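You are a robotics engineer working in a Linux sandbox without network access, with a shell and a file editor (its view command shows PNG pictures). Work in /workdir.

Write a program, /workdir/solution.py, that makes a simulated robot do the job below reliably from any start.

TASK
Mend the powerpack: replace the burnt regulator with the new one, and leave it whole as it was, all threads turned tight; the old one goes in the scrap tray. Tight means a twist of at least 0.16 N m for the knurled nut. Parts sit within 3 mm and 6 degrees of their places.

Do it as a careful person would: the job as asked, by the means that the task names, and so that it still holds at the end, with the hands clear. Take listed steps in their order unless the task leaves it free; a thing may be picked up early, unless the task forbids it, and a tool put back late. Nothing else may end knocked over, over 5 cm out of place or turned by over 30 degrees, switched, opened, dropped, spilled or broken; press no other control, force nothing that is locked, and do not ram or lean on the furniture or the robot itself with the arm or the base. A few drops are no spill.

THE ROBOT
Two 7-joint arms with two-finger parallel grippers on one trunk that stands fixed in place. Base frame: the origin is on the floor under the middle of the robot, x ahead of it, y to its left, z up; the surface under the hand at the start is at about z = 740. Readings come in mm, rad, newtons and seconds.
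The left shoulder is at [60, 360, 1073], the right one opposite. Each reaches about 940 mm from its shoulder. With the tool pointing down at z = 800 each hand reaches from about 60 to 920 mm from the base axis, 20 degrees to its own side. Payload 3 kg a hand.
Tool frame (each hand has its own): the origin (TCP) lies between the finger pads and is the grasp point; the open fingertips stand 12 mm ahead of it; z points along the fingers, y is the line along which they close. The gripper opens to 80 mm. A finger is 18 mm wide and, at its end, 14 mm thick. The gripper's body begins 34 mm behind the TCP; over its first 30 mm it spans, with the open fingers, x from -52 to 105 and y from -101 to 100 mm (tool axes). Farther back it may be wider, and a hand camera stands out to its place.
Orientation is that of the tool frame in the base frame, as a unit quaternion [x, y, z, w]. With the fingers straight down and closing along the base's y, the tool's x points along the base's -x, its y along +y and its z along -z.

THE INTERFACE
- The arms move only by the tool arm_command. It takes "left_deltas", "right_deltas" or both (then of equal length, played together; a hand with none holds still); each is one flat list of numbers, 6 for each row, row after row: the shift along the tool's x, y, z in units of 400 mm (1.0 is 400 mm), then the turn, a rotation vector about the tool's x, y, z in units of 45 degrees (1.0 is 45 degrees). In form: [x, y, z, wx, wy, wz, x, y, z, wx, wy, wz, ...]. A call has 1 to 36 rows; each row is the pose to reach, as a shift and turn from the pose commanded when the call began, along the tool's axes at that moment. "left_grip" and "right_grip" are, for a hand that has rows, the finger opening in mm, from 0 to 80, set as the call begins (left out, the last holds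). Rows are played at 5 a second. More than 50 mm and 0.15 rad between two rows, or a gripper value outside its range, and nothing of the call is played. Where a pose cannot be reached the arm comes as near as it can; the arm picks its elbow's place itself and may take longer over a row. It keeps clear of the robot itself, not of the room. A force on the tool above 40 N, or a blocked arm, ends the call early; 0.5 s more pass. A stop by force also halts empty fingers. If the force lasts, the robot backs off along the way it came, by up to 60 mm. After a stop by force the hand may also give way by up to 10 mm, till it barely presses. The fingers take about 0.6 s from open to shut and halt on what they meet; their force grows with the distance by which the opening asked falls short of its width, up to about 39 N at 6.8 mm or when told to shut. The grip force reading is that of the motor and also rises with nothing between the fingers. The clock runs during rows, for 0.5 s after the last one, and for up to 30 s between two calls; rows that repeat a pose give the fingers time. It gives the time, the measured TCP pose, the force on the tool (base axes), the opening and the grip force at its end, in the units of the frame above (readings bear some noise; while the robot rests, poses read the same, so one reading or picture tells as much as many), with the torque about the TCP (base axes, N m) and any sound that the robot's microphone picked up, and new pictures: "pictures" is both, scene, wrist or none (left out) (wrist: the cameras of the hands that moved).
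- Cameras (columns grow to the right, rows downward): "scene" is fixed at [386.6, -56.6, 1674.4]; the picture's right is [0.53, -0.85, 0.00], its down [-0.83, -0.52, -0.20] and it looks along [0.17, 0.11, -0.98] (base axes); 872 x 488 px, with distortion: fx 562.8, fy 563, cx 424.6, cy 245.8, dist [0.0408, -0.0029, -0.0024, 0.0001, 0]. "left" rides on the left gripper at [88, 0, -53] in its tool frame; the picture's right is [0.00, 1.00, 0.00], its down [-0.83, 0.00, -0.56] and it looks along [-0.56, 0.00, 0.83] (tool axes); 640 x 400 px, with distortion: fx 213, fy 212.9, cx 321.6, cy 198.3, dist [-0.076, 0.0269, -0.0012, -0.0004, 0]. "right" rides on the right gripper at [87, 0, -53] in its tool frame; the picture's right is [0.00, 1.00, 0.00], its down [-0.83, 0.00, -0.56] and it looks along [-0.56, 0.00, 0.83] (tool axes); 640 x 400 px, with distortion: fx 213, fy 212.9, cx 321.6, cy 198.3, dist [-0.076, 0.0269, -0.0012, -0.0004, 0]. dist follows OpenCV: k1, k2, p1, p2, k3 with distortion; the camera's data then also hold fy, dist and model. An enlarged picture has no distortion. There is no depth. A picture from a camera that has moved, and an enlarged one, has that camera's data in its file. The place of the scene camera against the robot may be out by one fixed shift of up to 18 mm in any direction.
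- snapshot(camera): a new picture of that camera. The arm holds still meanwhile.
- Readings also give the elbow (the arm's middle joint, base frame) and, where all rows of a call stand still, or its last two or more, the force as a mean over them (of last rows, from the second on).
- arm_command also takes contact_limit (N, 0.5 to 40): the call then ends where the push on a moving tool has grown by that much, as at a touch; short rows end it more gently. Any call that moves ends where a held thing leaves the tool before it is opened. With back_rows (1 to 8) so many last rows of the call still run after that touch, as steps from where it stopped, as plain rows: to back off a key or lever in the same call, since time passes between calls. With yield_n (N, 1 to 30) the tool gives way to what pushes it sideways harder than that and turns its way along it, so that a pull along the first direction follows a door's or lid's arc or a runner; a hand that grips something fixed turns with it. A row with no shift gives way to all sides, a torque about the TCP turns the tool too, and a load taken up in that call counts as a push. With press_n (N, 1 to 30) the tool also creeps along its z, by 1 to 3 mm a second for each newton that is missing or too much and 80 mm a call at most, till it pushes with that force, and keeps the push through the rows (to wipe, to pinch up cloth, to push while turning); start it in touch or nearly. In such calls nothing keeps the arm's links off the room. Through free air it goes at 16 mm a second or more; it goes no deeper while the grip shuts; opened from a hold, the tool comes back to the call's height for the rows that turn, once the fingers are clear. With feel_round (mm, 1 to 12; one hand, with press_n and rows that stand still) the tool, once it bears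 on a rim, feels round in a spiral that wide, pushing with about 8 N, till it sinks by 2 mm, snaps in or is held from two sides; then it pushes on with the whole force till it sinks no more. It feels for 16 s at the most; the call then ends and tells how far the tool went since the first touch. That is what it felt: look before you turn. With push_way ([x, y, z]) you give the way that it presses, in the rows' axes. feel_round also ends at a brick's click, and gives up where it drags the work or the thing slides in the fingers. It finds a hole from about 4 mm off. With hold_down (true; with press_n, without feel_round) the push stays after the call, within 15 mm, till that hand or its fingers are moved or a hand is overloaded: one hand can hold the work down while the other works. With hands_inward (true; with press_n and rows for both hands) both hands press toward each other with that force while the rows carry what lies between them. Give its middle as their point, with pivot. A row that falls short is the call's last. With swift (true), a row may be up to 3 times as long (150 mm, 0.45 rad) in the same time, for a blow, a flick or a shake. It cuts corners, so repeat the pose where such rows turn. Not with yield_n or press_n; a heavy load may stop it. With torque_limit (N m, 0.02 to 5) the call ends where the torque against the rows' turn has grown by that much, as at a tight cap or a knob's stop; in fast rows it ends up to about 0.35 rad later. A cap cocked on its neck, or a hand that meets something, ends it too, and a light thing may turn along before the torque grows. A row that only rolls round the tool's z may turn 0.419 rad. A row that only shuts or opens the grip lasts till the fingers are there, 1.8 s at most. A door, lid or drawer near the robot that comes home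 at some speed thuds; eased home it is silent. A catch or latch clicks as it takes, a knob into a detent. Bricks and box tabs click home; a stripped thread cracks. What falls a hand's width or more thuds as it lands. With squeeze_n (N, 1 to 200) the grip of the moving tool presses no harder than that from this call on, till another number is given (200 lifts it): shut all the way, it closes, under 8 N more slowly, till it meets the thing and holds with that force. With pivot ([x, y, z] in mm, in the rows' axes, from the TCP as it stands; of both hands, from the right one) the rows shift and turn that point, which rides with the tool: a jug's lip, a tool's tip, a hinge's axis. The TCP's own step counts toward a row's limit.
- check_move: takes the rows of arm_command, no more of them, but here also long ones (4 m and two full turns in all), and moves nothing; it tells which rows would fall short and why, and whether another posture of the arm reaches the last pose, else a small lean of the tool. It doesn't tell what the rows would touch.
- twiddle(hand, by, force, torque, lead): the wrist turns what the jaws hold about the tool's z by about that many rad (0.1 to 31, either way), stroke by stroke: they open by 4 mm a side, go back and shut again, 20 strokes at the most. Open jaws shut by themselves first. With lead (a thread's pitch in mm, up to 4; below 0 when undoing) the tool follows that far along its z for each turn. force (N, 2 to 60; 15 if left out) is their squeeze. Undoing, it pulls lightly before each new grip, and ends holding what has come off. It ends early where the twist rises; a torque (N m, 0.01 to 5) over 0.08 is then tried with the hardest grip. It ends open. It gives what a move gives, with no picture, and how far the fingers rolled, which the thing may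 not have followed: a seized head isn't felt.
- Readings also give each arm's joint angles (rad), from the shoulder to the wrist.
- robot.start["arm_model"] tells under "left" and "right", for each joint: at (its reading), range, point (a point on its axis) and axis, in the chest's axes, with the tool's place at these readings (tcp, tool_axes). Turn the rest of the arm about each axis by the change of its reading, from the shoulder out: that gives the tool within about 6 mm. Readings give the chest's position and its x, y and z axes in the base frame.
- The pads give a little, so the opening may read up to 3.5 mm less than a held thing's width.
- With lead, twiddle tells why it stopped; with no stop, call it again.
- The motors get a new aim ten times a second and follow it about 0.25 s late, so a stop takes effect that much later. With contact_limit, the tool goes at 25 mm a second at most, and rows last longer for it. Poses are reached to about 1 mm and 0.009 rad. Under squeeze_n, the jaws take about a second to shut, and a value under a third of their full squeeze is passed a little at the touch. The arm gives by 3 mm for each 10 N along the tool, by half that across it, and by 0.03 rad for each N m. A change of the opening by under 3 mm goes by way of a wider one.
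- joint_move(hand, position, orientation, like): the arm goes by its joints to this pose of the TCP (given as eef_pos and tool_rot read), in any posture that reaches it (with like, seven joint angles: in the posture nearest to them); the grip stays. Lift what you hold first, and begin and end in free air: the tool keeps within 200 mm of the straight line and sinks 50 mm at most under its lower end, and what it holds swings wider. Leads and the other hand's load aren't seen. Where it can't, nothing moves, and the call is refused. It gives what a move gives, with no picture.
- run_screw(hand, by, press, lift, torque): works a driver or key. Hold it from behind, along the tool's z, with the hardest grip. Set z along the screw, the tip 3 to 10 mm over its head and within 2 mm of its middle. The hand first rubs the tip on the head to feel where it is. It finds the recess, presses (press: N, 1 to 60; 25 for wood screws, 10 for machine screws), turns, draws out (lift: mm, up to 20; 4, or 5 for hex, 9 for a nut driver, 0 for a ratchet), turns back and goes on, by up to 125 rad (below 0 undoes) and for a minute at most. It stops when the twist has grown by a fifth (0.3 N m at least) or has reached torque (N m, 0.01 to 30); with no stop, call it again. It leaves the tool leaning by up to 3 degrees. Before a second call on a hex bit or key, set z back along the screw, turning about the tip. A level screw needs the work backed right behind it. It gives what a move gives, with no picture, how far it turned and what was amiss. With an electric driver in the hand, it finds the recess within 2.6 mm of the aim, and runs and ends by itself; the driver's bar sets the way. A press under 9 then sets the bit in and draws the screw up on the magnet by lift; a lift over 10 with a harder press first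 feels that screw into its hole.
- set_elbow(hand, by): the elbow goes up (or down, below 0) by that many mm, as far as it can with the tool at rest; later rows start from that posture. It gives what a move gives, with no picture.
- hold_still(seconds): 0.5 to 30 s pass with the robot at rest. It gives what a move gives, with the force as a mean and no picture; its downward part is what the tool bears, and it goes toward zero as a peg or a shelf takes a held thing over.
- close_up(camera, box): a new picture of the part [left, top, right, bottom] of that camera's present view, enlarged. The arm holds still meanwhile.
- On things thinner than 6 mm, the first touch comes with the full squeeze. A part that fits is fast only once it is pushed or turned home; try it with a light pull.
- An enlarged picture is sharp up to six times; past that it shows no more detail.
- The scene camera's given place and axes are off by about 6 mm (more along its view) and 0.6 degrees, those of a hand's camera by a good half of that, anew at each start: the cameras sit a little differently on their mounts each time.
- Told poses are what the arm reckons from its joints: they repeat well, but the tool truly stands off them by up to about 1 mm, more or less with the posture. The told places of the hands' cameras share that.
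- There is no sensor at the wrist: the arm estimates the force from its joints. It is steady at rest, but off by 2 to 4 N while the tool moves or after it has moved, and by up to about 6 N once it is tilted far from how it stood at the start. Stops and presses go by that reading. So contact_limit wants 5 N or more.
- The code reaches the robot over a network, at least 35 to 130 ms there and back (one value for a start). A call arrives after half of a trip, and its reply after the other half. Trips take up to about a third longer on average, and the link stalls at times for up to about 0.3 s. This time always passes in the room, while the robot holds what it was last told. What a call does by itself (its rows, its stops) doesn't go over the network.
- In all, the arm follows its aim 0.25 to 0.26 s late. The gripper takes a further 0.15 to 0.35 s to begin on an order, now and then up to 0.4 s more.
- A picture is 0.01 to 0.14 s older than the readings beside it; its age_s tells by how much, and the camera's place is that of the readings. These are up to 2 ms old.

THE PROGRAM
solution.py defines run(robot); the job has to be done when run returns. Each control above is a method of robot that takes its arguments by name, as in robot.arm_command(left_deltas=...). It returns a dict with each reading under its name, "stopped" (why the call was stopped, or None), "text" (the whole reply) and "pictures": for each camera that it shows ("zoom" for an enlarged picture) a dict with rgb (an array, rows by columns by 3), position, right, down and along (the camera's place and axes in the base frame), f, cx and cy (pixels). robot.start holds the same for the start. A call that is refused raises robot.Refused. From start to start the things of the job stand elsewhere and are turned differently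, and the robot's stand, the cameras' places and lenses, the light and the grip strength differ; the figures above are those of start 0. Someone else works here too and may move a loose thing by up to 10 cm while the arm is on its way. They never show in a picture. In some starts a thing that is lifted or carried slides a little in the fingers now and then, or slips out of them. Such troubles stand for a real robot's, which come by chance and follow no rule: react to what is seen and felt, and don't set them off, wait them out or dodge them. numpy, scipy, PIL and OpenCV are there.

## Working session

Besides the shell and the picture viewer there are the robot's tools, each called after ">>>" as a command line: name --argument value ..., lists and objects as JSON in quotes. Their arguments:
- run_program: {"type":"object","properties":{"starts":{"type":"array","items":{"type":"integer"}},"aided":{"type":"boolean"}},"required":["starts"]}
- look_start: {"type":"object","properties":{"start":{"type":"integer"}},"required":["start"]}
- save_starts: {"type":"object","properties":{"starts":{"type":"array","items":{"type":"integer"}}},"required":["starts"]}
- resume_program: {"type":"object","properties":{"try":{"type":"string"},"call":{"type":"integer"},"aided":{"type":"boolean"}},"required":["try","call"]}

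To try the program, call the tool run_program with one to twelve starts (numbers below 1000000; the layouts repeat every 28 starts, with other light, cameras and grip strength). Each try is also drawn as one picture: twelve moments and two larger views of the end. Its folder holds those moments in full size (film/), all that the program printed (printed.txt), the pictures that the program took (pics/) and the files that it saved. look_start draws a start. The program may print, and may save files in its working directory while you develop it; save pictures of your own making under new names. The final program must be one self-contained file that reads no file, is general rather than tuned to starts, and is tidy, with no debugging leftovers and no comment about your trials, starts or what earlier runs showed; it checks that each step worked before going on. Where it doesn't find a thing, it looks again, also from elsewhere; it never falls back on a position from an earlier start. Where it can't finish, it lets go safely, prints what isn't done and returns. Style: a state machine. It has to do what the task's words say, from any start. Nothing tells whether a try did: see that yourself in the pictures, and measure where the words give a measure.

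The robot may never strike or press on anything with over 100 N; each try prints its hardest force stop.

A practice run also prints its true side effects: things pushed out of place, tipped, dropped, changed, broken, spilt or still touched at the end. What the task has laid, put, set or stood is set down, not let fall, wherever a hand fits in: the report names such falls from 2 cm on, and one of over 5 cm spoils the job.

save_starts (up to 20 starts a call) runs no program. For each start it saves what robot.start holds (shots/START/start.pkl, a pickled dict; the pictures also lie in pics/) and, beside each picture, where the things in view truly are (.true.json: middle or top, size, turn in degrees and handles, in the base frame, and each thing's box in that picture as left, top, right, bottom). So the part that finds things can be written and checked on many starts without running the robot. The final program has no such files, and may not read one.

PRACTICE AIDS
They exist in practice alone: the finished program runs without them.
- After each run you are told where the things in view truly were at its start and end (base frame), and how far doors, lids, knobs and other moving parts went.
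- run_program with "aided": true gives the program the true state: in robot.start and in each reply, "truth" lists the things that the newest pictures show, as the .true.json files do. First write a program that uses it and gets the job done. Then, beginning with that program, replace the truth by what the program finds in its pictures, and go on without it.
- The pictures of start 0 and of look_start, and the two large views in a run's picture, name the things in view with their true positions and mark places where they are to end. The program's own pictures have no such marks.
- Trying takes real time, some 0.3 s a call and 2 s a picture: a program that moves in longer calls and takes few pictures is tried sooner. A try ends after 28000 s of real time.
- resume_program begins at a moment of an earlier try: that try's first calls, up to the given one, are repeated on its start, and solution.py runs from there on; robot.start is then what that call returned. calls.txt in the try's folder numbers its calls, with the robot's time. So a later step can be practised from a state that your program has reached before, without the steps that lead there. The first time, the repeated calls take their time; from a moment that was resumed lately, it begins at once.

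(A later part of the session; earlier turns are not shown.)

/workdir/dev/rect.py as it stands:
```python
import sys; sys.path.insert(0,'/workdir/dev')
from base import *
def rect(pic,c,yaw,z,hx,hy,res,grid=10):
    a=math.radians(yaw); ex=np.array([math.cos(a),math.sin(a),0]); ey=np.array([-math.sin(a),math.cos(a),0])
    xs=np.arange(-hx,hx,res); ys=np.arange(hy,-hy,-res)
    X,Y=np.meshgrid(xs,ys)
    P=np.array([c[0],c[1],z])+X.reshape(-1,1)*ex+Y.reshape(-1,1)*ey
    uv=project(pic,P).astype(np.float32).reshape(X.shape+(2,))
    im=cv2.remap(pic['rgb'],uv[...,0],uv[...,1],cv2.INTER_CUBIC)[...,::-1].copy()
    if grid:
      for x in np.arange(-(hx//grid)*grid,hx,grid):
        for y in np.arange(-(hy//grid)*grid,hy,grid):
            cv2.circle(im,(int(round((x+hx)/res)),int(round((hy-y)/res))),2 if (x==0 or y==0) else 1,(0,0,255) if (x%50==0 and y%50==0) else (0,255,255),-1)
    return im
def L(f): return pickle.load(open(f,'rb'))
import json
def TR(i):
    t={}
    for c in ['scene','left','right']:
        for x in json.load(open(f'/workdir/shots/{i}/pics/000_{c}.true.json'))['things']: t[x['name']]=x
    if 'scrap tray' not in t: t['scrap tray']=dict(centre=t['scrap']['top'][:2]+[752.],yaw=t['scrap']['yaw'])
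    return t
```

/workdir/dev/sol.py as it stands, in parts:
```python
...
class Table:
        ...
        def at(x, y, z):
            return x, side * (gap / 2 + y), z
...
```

>>> run_program --starts '[263,267,271,272,273,274,275,276,277,278,279,280]' --aided true

```text
start 263: the program ran to its end; ended at 585 s after 415 calls; force stops 0; side effects: none; picture: runs/041_start263/film.png
truly, at the start (base frame, mm): powerpack base middle [639.0, 8.0, 776.0], turned -127.0 degrees; new regulator middle [780.0, 55.0, 748.0], turned 125.0 degrees; powerpack cover middle [639.0, 8.0, 785.0], turned -127.0 degrees; knurled nut middle [647.0, 19.0, 812.0], turned -127.0 degrees; scrap top [859.0, 124.0, 744.0], turned -135.0 degrees
truly, at the end (base frame, mm): powerpack base middle [638.0, 7.0, 776.0], turned -127.0 degrees; new regulator middle [611.0, -29.0, 769.0], turned -127.0 degrees; heat sink middle [610.0, -29.0, 788.0], turned -127.0 degrees; powerpack cover middle [638.0, 7.0, 785.0], turned -127.0 degrees; knurled nut middle [646.0, 19.0, 812.0], turned 55.0 degrees; burnt regulator middle [844.0, 113.0, 752.0], turned -46.0 degrees; scrap top [859.0, 124.0, 744.0], turned -135.0 degrees
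Setback while trying to seat the new regulator: the new regulator was not where it had been seen.
The powerpack is mended.

start 267: the program ran to its end; ended at 537 s after 387 calls; force stops 0; side effects: none; picture: runs/041_start267/film.png
truly, at the start (base frame, mm): powerpack base middle [703.0, -92.0, 776.0], turned -150.0 degrees; new regulator middle [608.0, -14.0, 748.0], turned -167.0 degrees; powerpack cover middle [703.0, -92.0, 785.0], turned -150.0 degrees; knurled nut middle [715.0, -85.0, 812.0], turned -150.0 degrees; scrap top [824.0, 159.0, 744.0], turned -135.0 degrees; scrap tray middle [824.0, 159.0, 752.0], turned -135.0 degrees
truly, at the end (base frame, mm): powerpack base middle [702.0, -92.0, 776.0], turned -150.0 degrees; new regulator middle [663.0, -116.0, 769.0], turned -150.0 degrees; powerpack cover middle [702.0, -93.0, 785.0], turned -149.0 degrees; knurled nut middle [714.0, -85.0, 812.0], turned -16.0 degrees; burnt regulator middle [814.0, 152.0, 752.0], turned -150.0 degrees; scrap top [824.0, 159.0, 744.0], turned -135.0 degrees
Setback while trying to seat the heat sink: the right arm stopped lifting the heat sink: stopped in row 5 (right hand): the held thing left the tool; the commanded pose is now the measured one.
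The powerpack is mended.

start 271: the program ran to its end; ended at 572 s after 393 calls; force stops 0; side effects: none; picture: runs/041_start271/film.png
truly, at the start (base frame, mm): powerpack base middle [704.0, -3.0, 776.0], turned -103.0 degrees; new regulator middle [676.0, -197.0, 748.0], turned -64.0 degrees; powerpack cover middle [704.0, -3.0, 785.0], turned -103.0 degrees; knurled nut middle [707.0, 11.0, 812.0], turned -103.0 degrees; scrap top [824.0, 159.0, 744.0], turned -135.0 degrees; scrap tray middle [824.0, 159.0, 752.0], turned -135.0 degrees
truly, at the end (base frame, mm): powerpack base middle [704.0, -3.0, 776.0], turned -102.0 degrees; new regulator middle [694.0, -48.0, 769.0], turned -102.0 degrees; powerpack cover middle [704.0, -4.0, 785.0], turned -102.0 degrees; knurled nut middle [707.0, 10.0, 812.0], turned -142.0 degrees; burnt regulator middle [817.0, 153.0, 752.0], turned 29.0 degrees; scrap top [824.0, 159.0, 744.0], turned -135.0 degrees
The powerpack is mended.

start 272: the program ran to its end; ended at 309 s after 278 calls; force stops 0; side effects: none; picture: runs/041_start272/film.png
truly, at the start (base frame, mm): powerpack base middle [667.0, -27.0, 776.0], turned -98.0 degrees; new regulator middle [539.0, -159.0, 748.0], turned -167.0 degrees; powerpack cover middle [667.0, -27.0, 785.0], turned -98.0 degrees; knurled nut middle [669.0, -13.0, 812.0], turned -98.0 degrees; scrap top [551.0, 80.0, 744.0], turned 44.0 degrees; scrap tray middle [551.0, 80.0, 752.0], turned 44.0 degrees
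truly, at the end (base frame, mm): powerpack base middle [646.0, -9.0, 776.0], turned -113.0 degrees; new regulator middle [546.0, -224.0, 748.0], turned -165.0 degrees; heat sink middle [412.0, -10.0, 751.0], turned -113.0 degrees; powerpack cover middle [740.0, 182.0, 773.0], turned -39.0 degrees; knurled nut middle [480.0, -32.0, 747.0], turned 167.0 degrees; burnt regulator middle [551.0, 80.0, 752.0], turned 28.0 degrees; scrap top [551.0, 80.0, 744.0], turned 44.0 degrees
Setback while trying to undo the nut and lay it aside: the right arm stopped lowering the knurled nut: stopped in row 9 (right hand): the held thing left the tool; the commanded pose is now the measured one.
Setback while trying to seat the new regulator: the left arm stopped lifting the new regulator: stopped in row 5 (left hand): the held thing left the tool; the commanded pose is now the measured one.
Setback while trying to seat the new regulator: the new regulator lies out of reach.
Setback while trying to seat the new regulator: the new regulator lies out of reach.
Setback while trying to seat the new regulator: the new regulator lies out of reach.
Setback while trying to seat the new regulator: the new regulator lies out of reach.
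Setback while trying to seat the new regulator: the new regulator lies out of reach.
Setback while trying to seat the new regulator: the new regulator lies out of reach.
Setback while trying to seat the new regulator: the new regulator lies out of reach.
Setback while trying to seat the new regulator: the new regulator lies out of reach.
Not done: seat the new regulator; seat the heat sink; seat the cover; start the nut on its thread; turn the nut tight; put the pack back where it stood; take the hands clear.

start 273: the program ran to its end; ended at 522 s after 366 calls; force stops 0; side effects: none; picture: runs/041_start273/film.png
truly, at the start (base frame, mm): powerpack base middle [721.0, -31.0, 776.0], turned -134.0 degrees; new regulator middle [528.0, -70.0, 748.0], turned -10.0 degrees; powerpack cover middle [721.0, -31.0, 785.0], turned -134.0 degrees; knurled nut middle [730.0, -21.0, 812.0], turned -134.0 degrees; scrap top [824.0, 159.0, 744.0], turned -135.0 degrees; scrap tray middle [824.0, 159.0, 752.0], turned -135.0 degrees
truly, at the end (base frame, mm): powerpack base middle [720.0, -32.0, 776.0], turned -134.0 degrees; new regulator middle [688.0, -65.0, 769.0], turned -134.0 degrees; powerpack cover middle [720.0, -32.0, 785.0], turned -134.0 degrees; knurled nut middle [730.0, -22.0, 812.0], turned 152.0 degrees; burnt regulator middle [813.0, 144.0, 752.0], turned 135.0 degrees; scrap top [824.0, 159.0, 744.0], turned -135.0 degrees
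The powerpack is mended.

start 274: the program ran to its end; ended at 492 s after 364 calls; force stops 0; side effects: none; picture: runs/041_start274/film.png
truly, at the start (base frame, mm): powerpack base middle [625.0, -77.0, 776.0], turned -99.0 degrees; new regulator middle [625.0, -261.0, 748.0], turned 144.0 degrees; powerpack cover middle [625.0, -77.0, 785.0], turned -99.0 degrees; knurled nut middle [627.0, -63.0, 812.0], turned -99.0 degrees; scrap top [764.0, 83.0, 744.0], turned -120.0 degrees; scrap tray middle [764.0, 83.0, 752.0], turned -120.0 degrees
truly, at the end (base frame, mm): powerpack base middle [625.0, -77.0, 776.0], turned -99.0 degrees; new regulator middle [618.0, -122.0, 769.0], turned -99.0 degrees; powerpack cover middle [625.0, -76.0, 785.0], turned -99.0 degrees; knurled nut middle [627.0, -63.0, 812.0], turned 42.0 degrees; burnt regulator middle [756.0, 67.0, 752.0], turned -30.0 degrees; scrap top [764.0, 83.0, 744.0], turned -120.0 degrees
The powerpack is mended.

start 275: the program ran to its end; ended at 598 s after 419 calls; force stops 0; side effects: none; picture: runs/041_start275/film.png
truly, at the start (base frame, mm): powerpack base middle [649.0, 53.0, 776.0], turned -151.0 degrees; new regulator middle [707.0, -176.0, 748.0], turned -151.0 degrees; powerpack cover middle [649.0, 53.0, 785.0], turned -151.0 degrees; knurled nut middle [661.0, 60.0, 812.0], turned -151.0 degrees; scrap top [824.0, 159.0, 744.0], turned -135.0 degrees; scrap tray middle [824.0, 159.0, 752.0], turned -135.0 degrees
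truly, at the end (base frame, mm): powerpack base middle [648.0, 53.0, 776.0], turned -151.0 degrees; new regulator middle [608.0, 31.0, 769.0], turned -151.0 degrees; powerpack cover middle [648.0, 53.0, 785.0], turned -151.0 degrees; knurled nut middle [660.0, 59.0, 812.0], turned -120.0 degrees; burnt regulator middle [815.0, 152.0, 752.0], turned -150.0 degrees; scrap top [824.0, 159.0, 744.0], turned -135.0 degrees
The powerpack is mended.

start 276: the program ran to its end; ended at 567 s after 423 calls; force stops 0; side effects: none; picture: runs/041_start276/film.png
truly, at the start (base frame, mm): powerpack base middle [661.0, -102.0, 776.0], turned -143.0 degrees; new regulator middle [594.0, 120.0, 748.0], turned -56.0 degrees; powerpack cover middle [661.0, -102.0, 785.0], turned -143.0 degrees; knurled nut middle [672.0, -93.0, 812.0], turned -143.0 degrees; scrap top [767.0, 67.0, 744.0], turned -73.0 degrees; scrap tray middle [767.0, 67.0, 752.0], turned -73.0 degrees
truly, at the end (base frame, mm): powerpack base middle [661.0, -102.0, 776.0], turned -143.0 degrees; new regulator middle [625.0, -129.0, 769.0], turned -143.0 degrees; powerpack cover middle [661.0, -102.0, 785.0], turned -143.0 degrees; knurled nut middle [672.0, -93.0, 812.0], turned -151.0 degrees; burnt regulator middle [766.0, 86.0, 752.0], turned -163.0 degrees; scrap top [767.0, 67.0, 744.0], turned -73.0 degrees
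The powerpack is mended.

start 277: the program ran to its end; ended at 555 s after 410 calls; force stops 0; side effects: none; picture: runs/041_start277/film.png
truly, at the start (base frame, mm): powerpack base middle [663.0, 24.0, 776.0], turned -102.0 degrees; new regulator middle [449.0, -106.0, 748.0], turned -93.0 degrees; powerpack cover middle [663.0, 24.0, 785.0], turned -102.0 degrees; knurled nut middle [666.0, 37.0, 812.0], turned -102.0 degrees; scrap top [753.0, 230.0, 744.0], turned -135.0 degrees; scrap tray middle [753.0, 230.0, 752.0], turned -135.0 degrees
truly, at the end (base frame, mm): powerpack base middle [663.0, 23.0, 776.0], turned -102.0 degrees; new regulator middle [653.0, -21.0, 769.0], turned -102.0 degrees; heat sink middle [653.0, -21.0, 788.0], turned -102.0 degrees; powerpack cover middle [663.0, 23.0, 785.0], turned -102.0 degrees; knurled nut middle [666.0, 37.0, 812.0], turned -117.0 degrees; burnt regulator middle [754.0, 230.0, 752.0], turned 45.0 degrees; scrap top [753.0, 230.0, 744.0], turned -135.0 degrees
Setback while trying to put the burnt regulator in the scrap tray: the burnt regulator has slipped from the fingers.
Setback while trying to seat the new regulator: the new regulator was not where it had been seen.
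Setback while trying to seat the new regulator: the left arm stopped lifting the new regulator: stopped in row 5 (left hand): the held thing left the tool; the commanded pose is now the measured one.
The powerpack is mended.

start 278: the program ran to its end; ended at 536 s after 373 calls; force stops 0; side effects: none; picture: runs/041_start278/film.png
truly, at the start (base frame, mm): powerpack base middle [739.0, -51.0, 776.0], turned -73.0 degrees; new regulator middle [592.0, -199.0, 748.0], turned 120.0 degrees; powerpack cover middle [739.0, -51.0, 785.0], turned -73.0 degrees; knurled nut middle [735.0, -37.0, 812.0], turned -73.0 degrees; scrap top [894.0, 89.0, 744.0], turned -135.0 degrees
truly, at the end (base frame, mm): powerpack base middle [739.0, -53.0, 776.0], turned -74.0 degrees; new regulator middle [752.0, -97.0, 769.0], turned -74.0 degrees; powerpack cover middle [739.0, -53.0, 785.0], turned -74.0 degrees; knurled nut middle [735.0, -40.0, 812.0], turned -99.0 degrees; burnt regulator middle [876.0, 79.0, 752.0], turned 133.0 degrees; scrap top [894.0, 89.0, 744.0], turned -135.0 degrees
The powerpack is mended.

start 279: the program ran to its end; ended at 536 s after 390 calls; force stops 0; side effects: none; picture: runs/041_start279/film.png
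truly, at the start (base frame, mm): powerpack base middle [786.0, -69.0, 776.0], turned -151.0 degrees; new regulator middle [579.0, 36.0, 748.0], turned -163.0 degrees; powerpack cover middle [786.0, -69.0, 785.0], turned -151.0 degrees; knurled nut middle [798.0, -63.0, 812.0], turned -151.0 degrees; scrap top [824.0, 159.0, 744.0], turned -135.0 degrees; scrap tray middle [824.0, 159.0, 752.0], turned -135.0 degrees
truly, at the end (base frame, mm): powerpack base middle [785.0, -70.0, 776.0], turned -151.0 degrees; new regulator middle [746.0, -92.0, 769.0], turned -151.0 degrees; powerpack cover middle [786.0, -70.0, 785.0], turned -151.0 degrees; knurled nut middle [798.0, -63.0, 812.0], turned -163.0 degrees; burnt regulator middle [810.0, 147.0, 752.0], turned 135.0 degrees; scrap top [824.0, 159.0, 744.0], turned -135.0 degrees
The powerpack is mended.

start 280: the program ran to its end; ended at 594 s after 423 calls; force stops 0; side effects: none; picture: runs/041_start280/film.png
truly, at the start (base frame, mm): powerpack base middle [741.0, -23.0, 776.0], turned -160.0 degrees; new regulator middle [471.0, 40.0, 748.0], turned -61.0 degrees; powerpack cover middle [741.0, -23.0, 785.0], turned -160.0 degrees; knurled nut middle [755.0, -19.0, 812.0], turned -160.0 degrees; scrap top [639.0, 126.0, 744.0], turned -7.0 degrees; scrap tray middle [639.0, 126.0, 752.0], turned -7.0 degrees
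truly, at the end (base frame, mm): powerpack base middle [741.0, -25.0, 776.0], turned -159.0 degrees; new regulator middle [698.0, -41.0, 769.0], turned -159.0 degrees; heat sink middle [698.0, -42.0, 788.0], turned -159.0 degrees; powerpack cover middle [741.0, -25.0, 785.0], turned -159.0 degrees; knurled nut middle [754.0, -20.0, 812.0], turned 121.0 degrees; burnt regulator middle [637.0, 126.0, 752.0], turned 172.0 degrees; scrap top [639.0, 126.0, 744.0], turned -7.0 degrees
Setback while trying to seat the heat sink: the left arm stopped lifting the heat sink: stopped in row 5 (left hand): the held thing left the tool; the commanded pose is now the measured one.
The powerpack is mended.
```

```bash
cd /workdir; awk '/===== FIT_NEW/{p=1} p' runs/041_start272/log.txt | sed 's/J\[.*E\[[^]]*\]//' | cut -c1-200 | head -48
```

```text
 261.0 #186 ===== FIT_NEW turns 6.00 real 429
 261.0 #186 plan new regulator left turn 180 lean 0 skew 0 cost 8  [628 -50 761]
 265.9 #187   l 18 {'left_grip': 43.0} [627.9 -50.1 848.7] yaw 67 F [-0.4 1.2 0.1] Tz 0.06 gap 42.3 0.0    
 265.9 #188 glance powerpack base share 0.92/122  m62 step [-0.1 -0.4 0.1] 0.0 ERR [0.1 0.5 -0.2] yaw -0.1 tilt 0.3/0  
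 268.2 #189   l 7 {'left_grip': 43.0} [538.1 -161.2 847.6] yaw 13 F [-1.4 1.5 0.1] Tz -0.10 gap 42.3 0.0    
 268.2 #190 glance new regulator share 1.00/75  m45 step [2.1 1.4 -0.2] 0.4 ERR [0.1 0.0 -0.0] yaw 0.4 tilt 0.2/0  
 270.0 #191   l 5 {} [539.9 -159.2 780.3] yaw 14 F [-1.2 1.1 2.0] Tz -0.08 gap 42.3 0.2    
 270.0 #192 glance new regulator share 1.00/75  m45 step [0.0 0.0 -0.0] -0.0 ERR [0.2 0.1 -0.1] yaw 0.3 tilt 0.2/0  
 271.9 #193   l 6 {'contact_limit': 8} [539.4 -159.0 757.3] yaw 14 F [-0.8 -0.7 3.0] Tz 0.12 gap 42.3 0.0    
 273.7 #194   l 1 {'squeeze_n': 25, 'left_grip': 0.0} [539.4 -159.0 757.6] yaw 14 F [-1.5 0.5 3.3] Tz 0.09 gap 33.4 19.9    
 274.7 #195   l 2 {'contact_limit': 12} [539.7 -159.0 763.3] yaw 14 F [-1.4 0.1 0.4] Tz 0.07 gap 33.4 20.2    
 276.9 #196   l 5 {} [539.2 -158.8 853.1] yaw 13 F [-1.1 -0.1 1.0] Tz -0.08 gap 15.4 0.1   STOP stopped in row 5 (left hand): the held thing left the tool; the commanded pose is now the  
 276.9 #196 !!!!! SETBACK the left arm stopped lifting the new regulator: stopped in row 5 (left hand): the held thing left the tool; the commanded pose is now the measured one
 278.1 #197   l 1 {'left_grip': 24.0} [539.2 -158.8 853.2] yaw 13 F [-1.1 -0.1 1.3] Tz -0.08 gap 23.9 0.1    
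 278.1 #197 ===== FIT_NEW turns 6.00 real 448
 278.1 #199 examine new regulator share 0.88/60 merit 29 tilt 180 at [547.0 -223.9 747.9] TRUE 180 [546.0, -224.0, 748.0]
 278.1 #199 spot new regulator 0.88/29[547 -224 756] ERR [0.9 0.1 15.9] yaw 0.4 tilt 179.8/180
 278.1 #199 !!!!! SETBACK the new regulator lies out of reach
 278.1 #201 glance heat sink share 0.41/94 NONE m1 step [-10.1 2.8 -0.0] -0.3 ERR [-21.1 9.2 -0.0] yaw 0.1 tilt 0.1/0  
 278.1 #202 glance heat sink share 0.15/124 NONE m-37 step [-9.6 3.9 0.0] -8.1 ERR [101.9 -257.2 0.0] yaw -22.7 tilt 0.0/0  
 278.1 #203 glance heat sink share 0.10/79 NONE m-25 step [2.5 -3.8 0.0] -4.8 ERR [230.8 -195.1 0.0] yaw -19.4 tilt 0.0/0  
 278.1 #203 spot heat sink NOTHING
 285.8 #204   l 18 {} [575.5 124.8 980.5] yaw 156 F [-0.4 1.0 0.7] Tz 0.08 gap 23.9 0.0    
 285.8 #206 glance heat sink share 0.97/124  m68 step [-2.4 -1.5 -0.2] -0.4 ERR [-0.8 0.6 -0.2] yaw -0.0 tilt 0.1/0  
 285.8 #206 spot heat sink 0.97/68[411 -9 740] ERR [-0.8 0.6 -0.2] yaw -0.0 tilt 0.1/0
 285.8 #208 glance cover share 0.98/111  m65 step [6.8 4.6 -0.2] 6.6 ERR [-1.0 0.9 -0.2] yaw 0.5 tilt 0.2/0  
 285.8 #208 spot cover 0.98/65[739 183 740] ERR [-1.0 0.9 -0.2] yaw 0.5 tilt 0.2/0
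 285.8 #210 glance knurled nut share 0.80/46  m18 step [1.8 1.9 -0.0] -0.0 ERR [-1.0 0.5 -0.0] yaw 0.0 tilt 0.0/0  
 285.8 #210 spot knurled nut 0.80/18[479 -32 740] ERR [-1.0 0.5 -0.0] yaw 0.0 tilt 0.0/0
 285.8 #212 glance scrap tray share 0.73/44  m14 step [-1.6 1.8 -0.1] -1.2 ERR [-0.9 0.7 -0.1] yaw 179.7 tilt 0.0/0  
 285.8 #213 glance scrap tray share 0.18/44 NONE m-11 step [-0.3 1.0 0.0] -1.1 ERR [-48.5 -44.6 0.0] yaw 179.8 tilt 0.0/0  
 285.8 #214 glance scrap tray share 0.18/44 NONE m-10 step [-7.5 -5.6 -0.0] -1.3 ERR [40.0 39.9 -0.0] yaw 179.6 tilt 0.0/0  
 285.8 #214 spot scrap tray 0.73/14[550 81 740] ERR [-0.9 0.7 -0.1] yaw 179.7 tilt 0.0/0
 285.8 #214 ===== FIT_NEW turns 6.00 real 475
 285.8 #214 !!!!! SETBACK the new regulator lies out of reach
 285.8 #216 glance heat sink share 0.96/124  m67 step [-2.4 -1.6 -0.1] -0.5 ERR [-0.8 0.6 -0.1] yaw -0.1 tilt 0.1/0  
 285.8 #216 spot heat sink 0.96/67[411 -9 740] ERR [-0.8 0.6 -0.1] yaw -0.1 tilt 0.1/0
 285.8 #218 glance cover share 0.98/111  m65 step [6.8 4.6 -0.2] 6.6 ERR [-1.0 0.8 -0.2] yaw 0.5 tilt 0.2/0  
 285.8 #218 spot cover 0.98/65[739 183 740] ERR [-1.0 0.8 -0.2] yaw 0.5 tilt 0.2/0
 285.8 #220 glance knurled nut share 0.78/46  m18 step [1.7 1.9 -0.0] 0.0 ERR [-1.0 0.5 -0.0] yaw 0.0 tilt 0.0/0  
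 285.8 #220 spot knurled nut 0.78/18[479 -32 740] ERR [-1.0 0.5 -0.0] yaw 0.0 tilt 0.0/0
 285.8 #222 glance scrap tray share 0.73/44  m14 step [-1.7 1.9 -0.1] -1.2 ERR [-1.0 0.7 -0.1] yaw 179.7 tilt 0.0/0  
 285.8 #223 glance scrap tray share 0.14/44 NONE m-12 step [-1.3 0.3 0.0] -1.3 ERR [-49.4 -45.3 0.0] yaw 179.6 tilt 0.0/0  
 285.8 #224 glance scrap tray share 0.16/44 NONE m-11 step [-6.5 -3.0 0.1] 0.1 ERR [41.0 42.4 0.1] yaw -179.0 tilt 0.0/0  
 285.8 #224 spot scrap tray 0.73/14[550 81 740] ERR [-1.0 0.7 -0.1] yaw 179.7 tilt 0.0/0
 285.8 #224 ===== FIT_NEW turns 6.00 real 487
 285.8 #224 !!!!! SETBACK the new regulator lies out of reach
 285.8 #226 glance heat sink share 0.95/124  m67 step [-2.4 -1.6 -0.1] -0.5 ERR [-0.8 0.6 -0.1] yaw -0.1 tilt 0.1/0  
```

View /workdir/runs/041_start272/film.png

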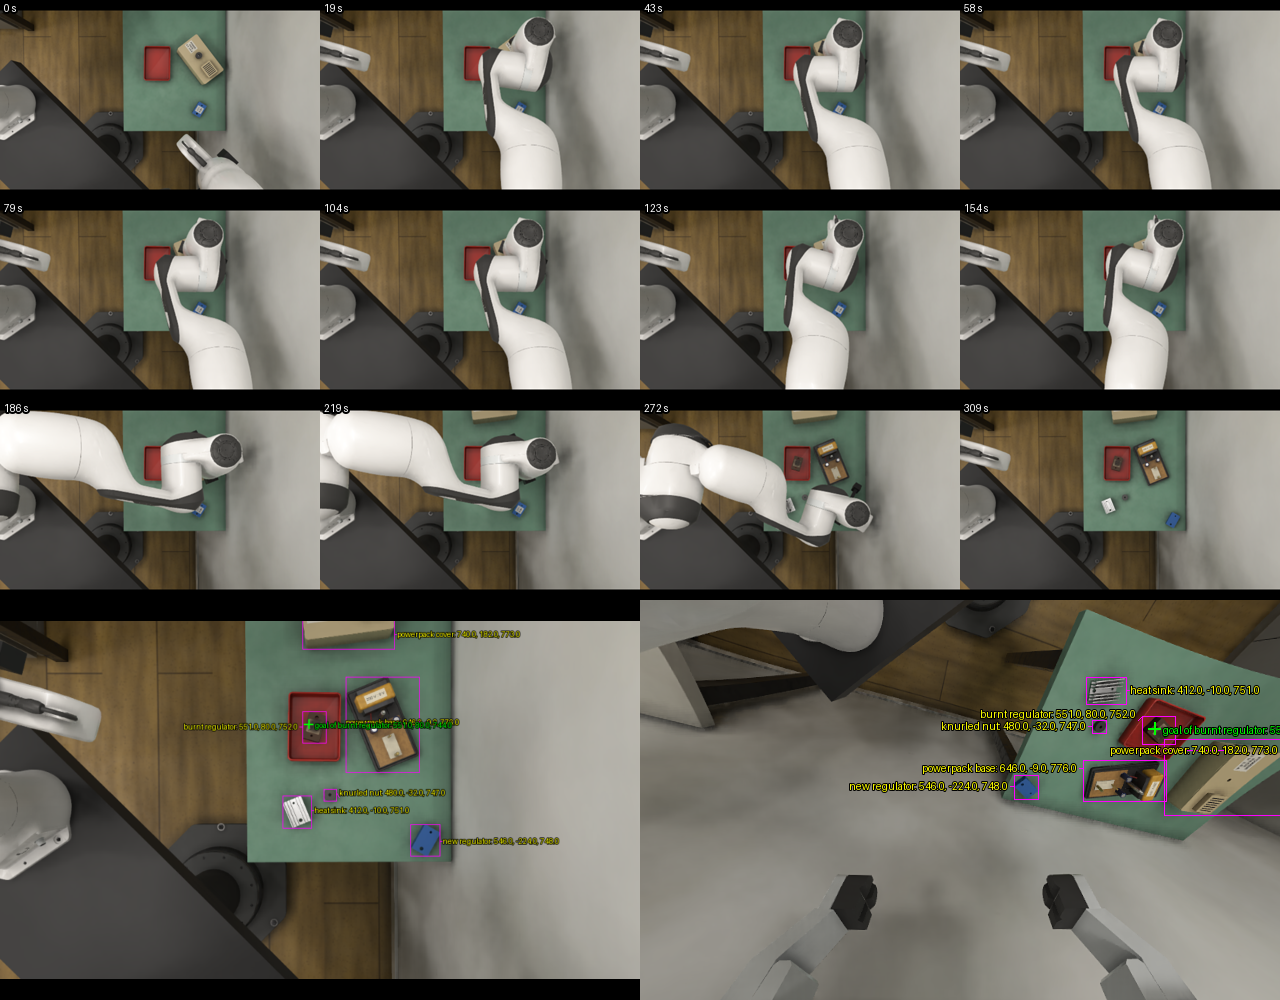

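```bash
cd /workdir; cat dev/stuck3.py; echo ------; cat dev/plan_all.py | head -60
```

```text
import sys; sys.path.insert(0,'/workdir/dev')
from stuck import *
R=[r for r in pickle.load(open('/tmp/stuck.pkl','rb')) if not r['a']]
def solve(sc,th):
    o=''; cv=sc.cover
    if cv.seated or room(carry(th.pose,th.corners()),[cv])<90:
        try:
            p=sc.plan(cv,sc.table_spots(cv,[replace(th,size=(190,190,60))]),is_upright); cv.seated=False; cv.pose=levelled(p.goal,TABLE_Z); o+='cover '
        except Setback:
            o+='(nocover) '
            if cv.seated: return o+'FAIL'
    if sc.takes(th): return o+'ok'
    try: g=sc.place_off(th)
    except Setback: return o+'noplace FAIL'
    try: gr=sc.pack_grasp(g)
    except Setback: return o+'nograsp FAIL'
    return o+'pack ok'
def one(i):
    sc=staged(i); out=[]
    for th in (sc.new,sc.sink,sc.nut):
        p0=th.pose
        if th is sc.sink: sc.new.seated=True; sc.new.pose=sc.seat_of(sc.new)
        if th is sc.nut:
            for t in(sc.sink,sc.cover): t.seated=True; t.pose=sc.seat_of(t)
        for r in [r for r in R if r['i']==i and r['th']==th.name][:3]:
            keep=sc.cover.pose,sc.cover.seated; th.pose=r['pose']; t0=time.time(); r['o']=solve(sc,th); r['t']=time.time()-t0; sc.cover.pose,sc.cover.seated=keep; out.append(r)
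        th.pose=p0
    return out
if __name__=='__main__':
    import collections
    R=sum(Pool(2).map(one,range(28)),[])
    for n in('new regulator','heat sink','knurled nut'):
        q=[r for r in R if r['th']==n]; print(n,len(q),dict(collections.Counter(r['o'] for r in q)),'tmax %.0f'%max(r['t'] for r in q))
    print(setup(1).table.half)
------
import sys; sys.path.insert(0,'/workdir/dev')
from rect import *
import json
ims=[];out={}
for i in range(28):
    s=L(f'shots/{i}/start.pkl'); pic=s['pictures']['scene']; t=TR(i)
    c=np.array(t['powerpack base']['centre'][:2]); res=2.
    im=rect(pic,c,0,740,600,600,res,0)
    hsv=cv2.cvtColor(cv2.GaussianBlur(im,(0,0),1),cv2.COLOR_BGR2HSV)
    m=((hsv[...,0]>45)&(hsv[...,0]<95)&(hsv[...,1]>45)&(hsv[...,2]>20)).astype(np.uint8)
    m=cv2.morphologyEx(m,cv2.MORPH_OPEN,np.ones((3,3)))
    n,lab,st,_=cv2.connectedComponentsWithStats(m); k=1+np.argmax(st[1:,4])
    ys,xs=np.nonzero(lab==k); P=np.c_[c[0]-600+xs*res,c[1]+600-ys*res]
    R=cv2.minAreaRect(P.astype(np.float32))
    img=np.full((400,320,3),255,np.uint8)
    f=lambda p:(np.c_[160-np.array(p)[...,1].ravel()/4.5,330-np.array(p)[...,0].ravel()/4.5]*16).astype(np.int32)
    cv2.polylines(img,[f(cv2.boxPoints(R))],True,(0,160,0),1,cv2.LINE_AA,4)
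    for nme,sz,col in(('powerpack base',(164,88),(0,100,150)),('new regulator',(52,34),(255,0,0)),('scrap tray',(130,100),(0,0,255))):
        q=t[nme]; a=math.radians(q['yaw']); Rm=np.array([[math.cos(a),-math.sin(a)],[math.sin(a),math.cos(a)]])
        pts=np.array([[1,1],[1,-1],[-1,-1],[-1,1]])*sz/2@Rm.T+q['centre'][:2]
        cv2.polylines(img,[f(pts)],True,col,1,cv2.LINE_AA,4); cv2.line(img,tuple(f(q['centre'][:2])[0]),tuple(f(Rm[:,0]*sz[0]/2+q['centre'][:2])[0]),col,1,cv2.LINE_AA,4)
    for y,h in((360,'left'),(-360,'right')):
        cv2.circle(img,tuple(f([60,y])[0]),4*16,(0,0,0),-1,cv2.LINE_AA,4); cv2.circle(img,tuple(f([60,y])[0]),int(780/4.5*16),(200,200,200),1,cv2.LINE_AA,4)
        cv2.drawMarker(img,tuple(f(s[h+'_eef_pos'][:2])[0]//16),(200,0,200),cv2.MARKER_CROSS,8)
    cv2.putText(img,str(i),(4,100),0,0.7,(0,0,0),2); ims.append(img[80:380])
    print(i,s['left_eef_pos'],s['right_eef_pos'],s['chest position'])
cv2.imwrite('view/m.png',np.vstack([np.hstack(ims[k:k+7]) for k in range(0,28,7)]))
```

```bash
cd /workdir; cat dev/stuck.py; echo -----; cat dev/plan_test.py | head -50; echo ----; for f in runs/0[2-4]*/log.txt; do awk -v f=$f '/ load .*ERR/{last=$0} /examine .*TRUE/{ if(!seen){print f, $0; seen=1} } /=====/{ } / plan /{seen=0}' $f; done | cut -c1-190 | wc -l
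```

```text
import sys; sys.path.insert(0,'/workdir/dev')
from plan_test import *
from multiprocessing import Pool
import pickle
def staged(i):
    sc=setup(i); sh=sc.roomier_place(sc.base.pose)
    if sh is not None: sc.note(sc.cover,sh@make_pose(sc.cover.seat))
    for th,spots in((sc.nut,sc.nut_spots),(sc.cover,sc.table_spots),(sc.sink,sc.table_spots)):
        p=sc.plan(th,spots(th),is_upright); th.seated=False; th.pose=levelled(p.goal,TABLE_Z)
    sc.old.seated=False; sc.things.remove(sc.old)
    return sc
def more(sc,thing,leans,sides):
    x,z,length,width=thing.handle; own=replace(thing,pose=np.eye(4)); found=[]
    turns,skews=(range(0,360,15),[0]) if thing.round else (range(0,360,90),range(-30,31,15))
    for turn,skew,lean in product(turns,skews,leans):
        dip=9*math.sin(abs(lean)*DEG)-12*(1-math.cos(lean*DEG))
        hold=tool_down((x,0,z+dip),turn*DEG)@make_pose(turn=(0,lean*DEG,0))
        lw=turn%180==90 and not thing.round; b,s=(length,width) if lw else (width,length)
        op=round(b*math.cos(skew*DEG)+s*math.sin(abs(skew)*DEG)+9)
        found+=[Grasp(a,hold,b,op,skew*DEG,lean*DEG,0) for a in sc.arms if room(a.hull(spun(hold,skew*DEG),op),[own])>1.5]
    return found
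def can(sc,th,gs): return any(sc.effort(g.arm,g.tool(th.pose),g.openings,th)<math.inf for g in gs)
def one(i):
    rng=np.random.default_rng(i); sc=staged(i); out=[]
    for th in (sc.new,sc.sink,sc.nut):
        p0=th.pose; seat=sc.seat_of(th); A=sc.grasps(th); B=more(sc,th,(-40,40,-50,50),[0]); n=0
        if th is sc.sink: sc.new.seated=True; sc.new.pose=sc.seat_of(sc.new)
        if th is sc.nut:
            for t in(sc.sink,sc.cover): t.seated=True; t.pose=sc.seat_of(t)
        while n<60:
            u=rng.choice([0,1,rng.random()]); at=p0[:2,3]*(1-u)+seat[:2,3]*u
            onpack=room(np.array([[*at,TABLE_Z]]),[sc.base])<15
            at=at+rng.normal(size=2)*(70 if onpack else 20)
            th.pose=flat_pose(*at,TABLE_Z,rng.random()*6.3); pts=carry(th.pose,th.underside())
            if room(pts,sc.others(th))<0.5 or sc.table.to_rim(pts).min()<0: continue
            n+=1; a=can(sc,th,A); r=dict(i=i,th=th.name,a=a,pose=th.pose,wall=sc.table.to_wall(th.pose[:3,3]),near=min((float(room(pts,[o])),o.name) for o in sc.others(th)))
            if not a:
                r['b']=can(sc,th,B); keep=list(sc.things); r['c']=[]; r['d']=[]
                for o in sc.others(th):
                    if not o.seated and o is not sc.base:
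                        sc.things=[t for t in keep if t is not o]
                        if can(sc,th,A): r['c'].append(o.name)
                        elif can(sc,th,B): r['d'].append(o.name)
                sc.things=[th]; r['alone']=can(sc,th,A+B); sc.things=keep
            out.append(r)
        th.pose=p0
    return out
if __name__=='__main__':
    R=sum(Pool(2).map(one,range(28)),[]); pickle.dump(R,open('/tmp/stuck.pkl','wb'))
    for n in('new regulator','heat sink','knurled nut'):
        q=[r for r in R if r['th']==n]; s=[r for r in q if not r['a']]
        print(n,len(q),'stuck',len(s),'lean',sum(r['b'] for r in s),'move',sum(bool(r['c']) for r in s),'either',sum(bool(r['b'] or r['c'] or r['d']) for r in s),'alone',sum(r['alone'] for r in s))
        rest=[r for r in s if not(r['b'] or r['c'] or r['d'])]
        print('  rest:',[(r['i'],round(r['wall']),round(r['near'][0]),r['near'][1][-4:]) for r in rest][:40])
-----
import sys; sys.path.insert(0,'/workdir/dev')
from rect import L,TR
from sol import *
import time
M=L('/workdir/dev/mounts.pkl')
class R: pass
def setup(i):
    r=R(); r.start=s=L(f'/workdir/shots/{i}/start.pkl'); arms=[Arm(r,h) for h in('left','right')]
    for a in arms: a.mount=M[i,a.hand]
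    sc=Scene(arms); sc.table=Table.find([a.view(s['pictures'][a.hand]) for a in arms]); t=TR(i)
    for th,n,z in((sc.cover,'powerpack cover',752),(sc.new,'new regulator',740),(sc.tray,'scrap tray',740)): sc.note(th,flat_pose(*t[n]['centre'][:2],z,t[n]['yaw']*DEG))
    return sc
def use(sc,arm):
    for a in sc.arms: a.parked=a is not arm
def desc(sc,p,th):
    h=p.grasp.hold; a=p.grasp.arm; w=lambda T:sc.table.to_wall(a.hull(T@h,p.grasp.opening)).min()
    return '%s%s%d%s%s%s:%.0f%s%s'%('~' if p.relay else '',a.hand[0],round(yaw_of(h)/DEG),'s%d'%round(p.grasp.skew/DEG) if p.grasp.skew else '','p%d'%round(p.grasp.lean/DEG) if p.grasp.lean else '','t%d'%round(tilt_of(p.goal)/DEG) if tilt_of(p.goal)>.01 else '',p.cost,
      '[w%.0f]'%min(w(th.pose),w(p.goal)) if min(w(th.pose),w(p.goal))<15 else '', '[b%.0f]'%min(a.bend(T@h)/DEG for T in(th.pose,p.goal)) if min(a.bend(T@h)/DEG for T in(th.pose,p.goal))<6 else '[r%.0f]'%max(a.posture(T@h)[0] for T in(th.pose,p.goal)) if max(a.posture(T@h)[0] for T in(th.pose,p.goal))>690 else '')
def draw(sc,i,extra):
    img=np.full((300,320,3),255,np.uint8); c=sc.table.pose[:2,3]
    f=lambda p:(np.c_[160-(np.array(p)[...,1].ravel()-c[1])/2.4,150-(np.array(p)[...,0].ravel()-c[0])/2.4]*16).astype(np.int32)
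    box=lambda T,l,w:carry(T,np.array([[1,1,0],[1,-1,0],[-1,-1,0],[-1,1,0]])*[l/2,w/2,0])
    cv2.polylines(img,[f(box(sc.table.pose,*sc.table.half*2))],True,(0,160,0),1,cv2.LINE_AA,4)
    for th,T,col in extra:
        cv2.polylines(img,[f(box(T,*th.size[:2]))],True,col,1,cv2.LINE_AA,4); cv2.line(img,tuple(f(T[:3,3])[0]),tuple(f(carry(T,(th.size[0]/2,0,0)))[0]),col,1,cv2.LINE_AA,4)
    cv2.putText(img,str(i),(4,20),0,0.7,(0,0,0),2); return img
def rehearse(sc,i):
    o=str(i); t0=time.time(); ex=[(sc.tray,sc.tray.pose,(0,0,255)),(sc.new,sc.new.pose,(255,0,0))]
    home=sc.base.pose; sh=sc.roomier_place(home)
    if sh is not None:
        ex.append((sc.base,home,(200,200,200))); h0=sc.handiness()
        g=sh@make_pose(sc.nut.seat); gr=sc.pack_grasp(sh); p=Plan(gr,g,gr.cost)
        o+=' shift %.0f %.0f(%s)'%(apart(sh,home),wrap(yaw_of(sh)-yaw_of(home))/DEG,desc(sc,p,sc.nut) if p.grasp else 'NONE'); sc.note(sc.cover,sh@make_pose(sc.cover.seat)); o+=' %.0f>%.0f'%(h0,sc.handiness())
    else: o+=' h%.0f'%sc.handiness()
    ex.append((sc.base,sc.base.pose,(0,0,0)))
    st=sc.strokes(); a=st.arm; use(sc,a); o+=' nut %s %.0f'%(a.hand[0],(st.last-st.first)/DEG); na=a
    sq=lambda g:is_upright(g)
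    for th,spots,suits,seat,col in((sc.nut,sc.nut_spots,lambda g:g.arm is na and is_upright(g),False,(0,0,0)),(sc.cover,sc.table_spots,sq,False,(0,120,180)),(sc.sink,sc.table_spots,sq,False,(130,130,130)),(sc.old,sc.tray_spots,lambda g:True,False,(0,40,100)),
        (sc.new,sc.seat_spots,sq,True,(255,0,0)),(sc.sink,sc.seat_spots,sq,True,0),(sc.cover,sc.seat_spots,sq,True,0),(sc.nut,sc.seat_spots,lambda g:g.arm is na and is_upright(g),True,0)):
        o+=' | '+th.name.split()[0][:4]
        for _ in range(3):
            try: p=sc.plan(th,spots(th),suits)
            except Setback as e: o+=' FAIL'; return o,ex
            o+=' '+desc(sc,p,th); use(sc,p.grasp.arm); th.seated=seat and not p.relay; th.pose=levelled(p.goal,p.goal[2,3])
            if not th.seated: ex.append((th,th.pose,col))
            if not p.relay: break
    return o+' %.0fs'%(time.time()-t0),ex
if __name__=='__main__':
    ims=[]
    for i in ([int(a) for a in sys.argv[1:]] or range(28)):
----
58
```

```bash
cd /workdir; python3 - <<'E'
import glob,re,numpy as np
rows=[]
for f in sorted(glob.glob('runs/0[2-4]*/log.txt')):
    L=open(f).read().split('\n'); at=None
    for i,l in enumerate(L):
        if 'left the tool' in l and 'STOP' in l:
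            m=re.search(r'\} \[(\S+) (\S+) (\S+)\]',l); at=np.array(list(map(float,m.groups())))
        m=re.search(r'examine (.*?) (share|None).*TRUE (\S+) \[(.*)\]',l)
        if m and at is not None:
            c=np.array(list(map(float,m.group(4).split(','))))
            rows.append((f.split('/')[1],m.group(1)[:8],round(at[2]-740),round(np.linalg.norm(c[:2]-at[:2])),m.group(3),c[2]-740)); at=None
for r in rows: print(*r)
E
```

```text
023_start50 knurled  44 0 0 7.0
030_start121 new regu 113 31 90 17.0
030_start121 new regu 124 21 0 8.0
030_start125 heat sin 115 3 0 11.0
032_start143 knurled  51 2 0 7.0
032_start143 heat sin 111 358 90 26.0
032_start143 burnt re 114 5 14 50.0
032_start149 heat sin 162 171 90 19.0
032_start149 new regu 113 1 0 8.0
032_start162 heat sin 74 1 90 19.0
032_start162 new regu 125 16 0 8.0
032_start170 new regu 118 26 90 17.0
032_start170 new regu 85 43 180 8.0
032_start170 heat sin 125 18 90 19.0
032_start170 heat sin 99 44 180 11.0
032_start170 knurled  165 76 180 7.0
033_start212 heat sin 124 115 0 11.0
033_start223 burnt re 115 58 180 8.0
034_start230 heat sin 47 1 0 11.0
034_start230 heat sin 82 4 0 11.0
036_start267 new regu 113 9 90 17.0
036_start267 new regu 113 6 0 8.0
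036_start267 new regu 114 130 0 8.0
038_start2 burnt re 67 1 0 29.0
039_start2 knurled  55 1 0 7.0
040_start2 heat sin 115 0 0 11.0
040_start2 heat sin 115 9 0 11.0
041_start267 heat sin 116 3 0 11.0
041_start272 knurled  80 1 0 7.0
041_start272 new regu 113 66 180 8.0
041_start277 burnt re 67 1 0 29.0
041_start277 new regu 114 15 0 8.0
041_start280 heat sin 115 12 0 11.0
```

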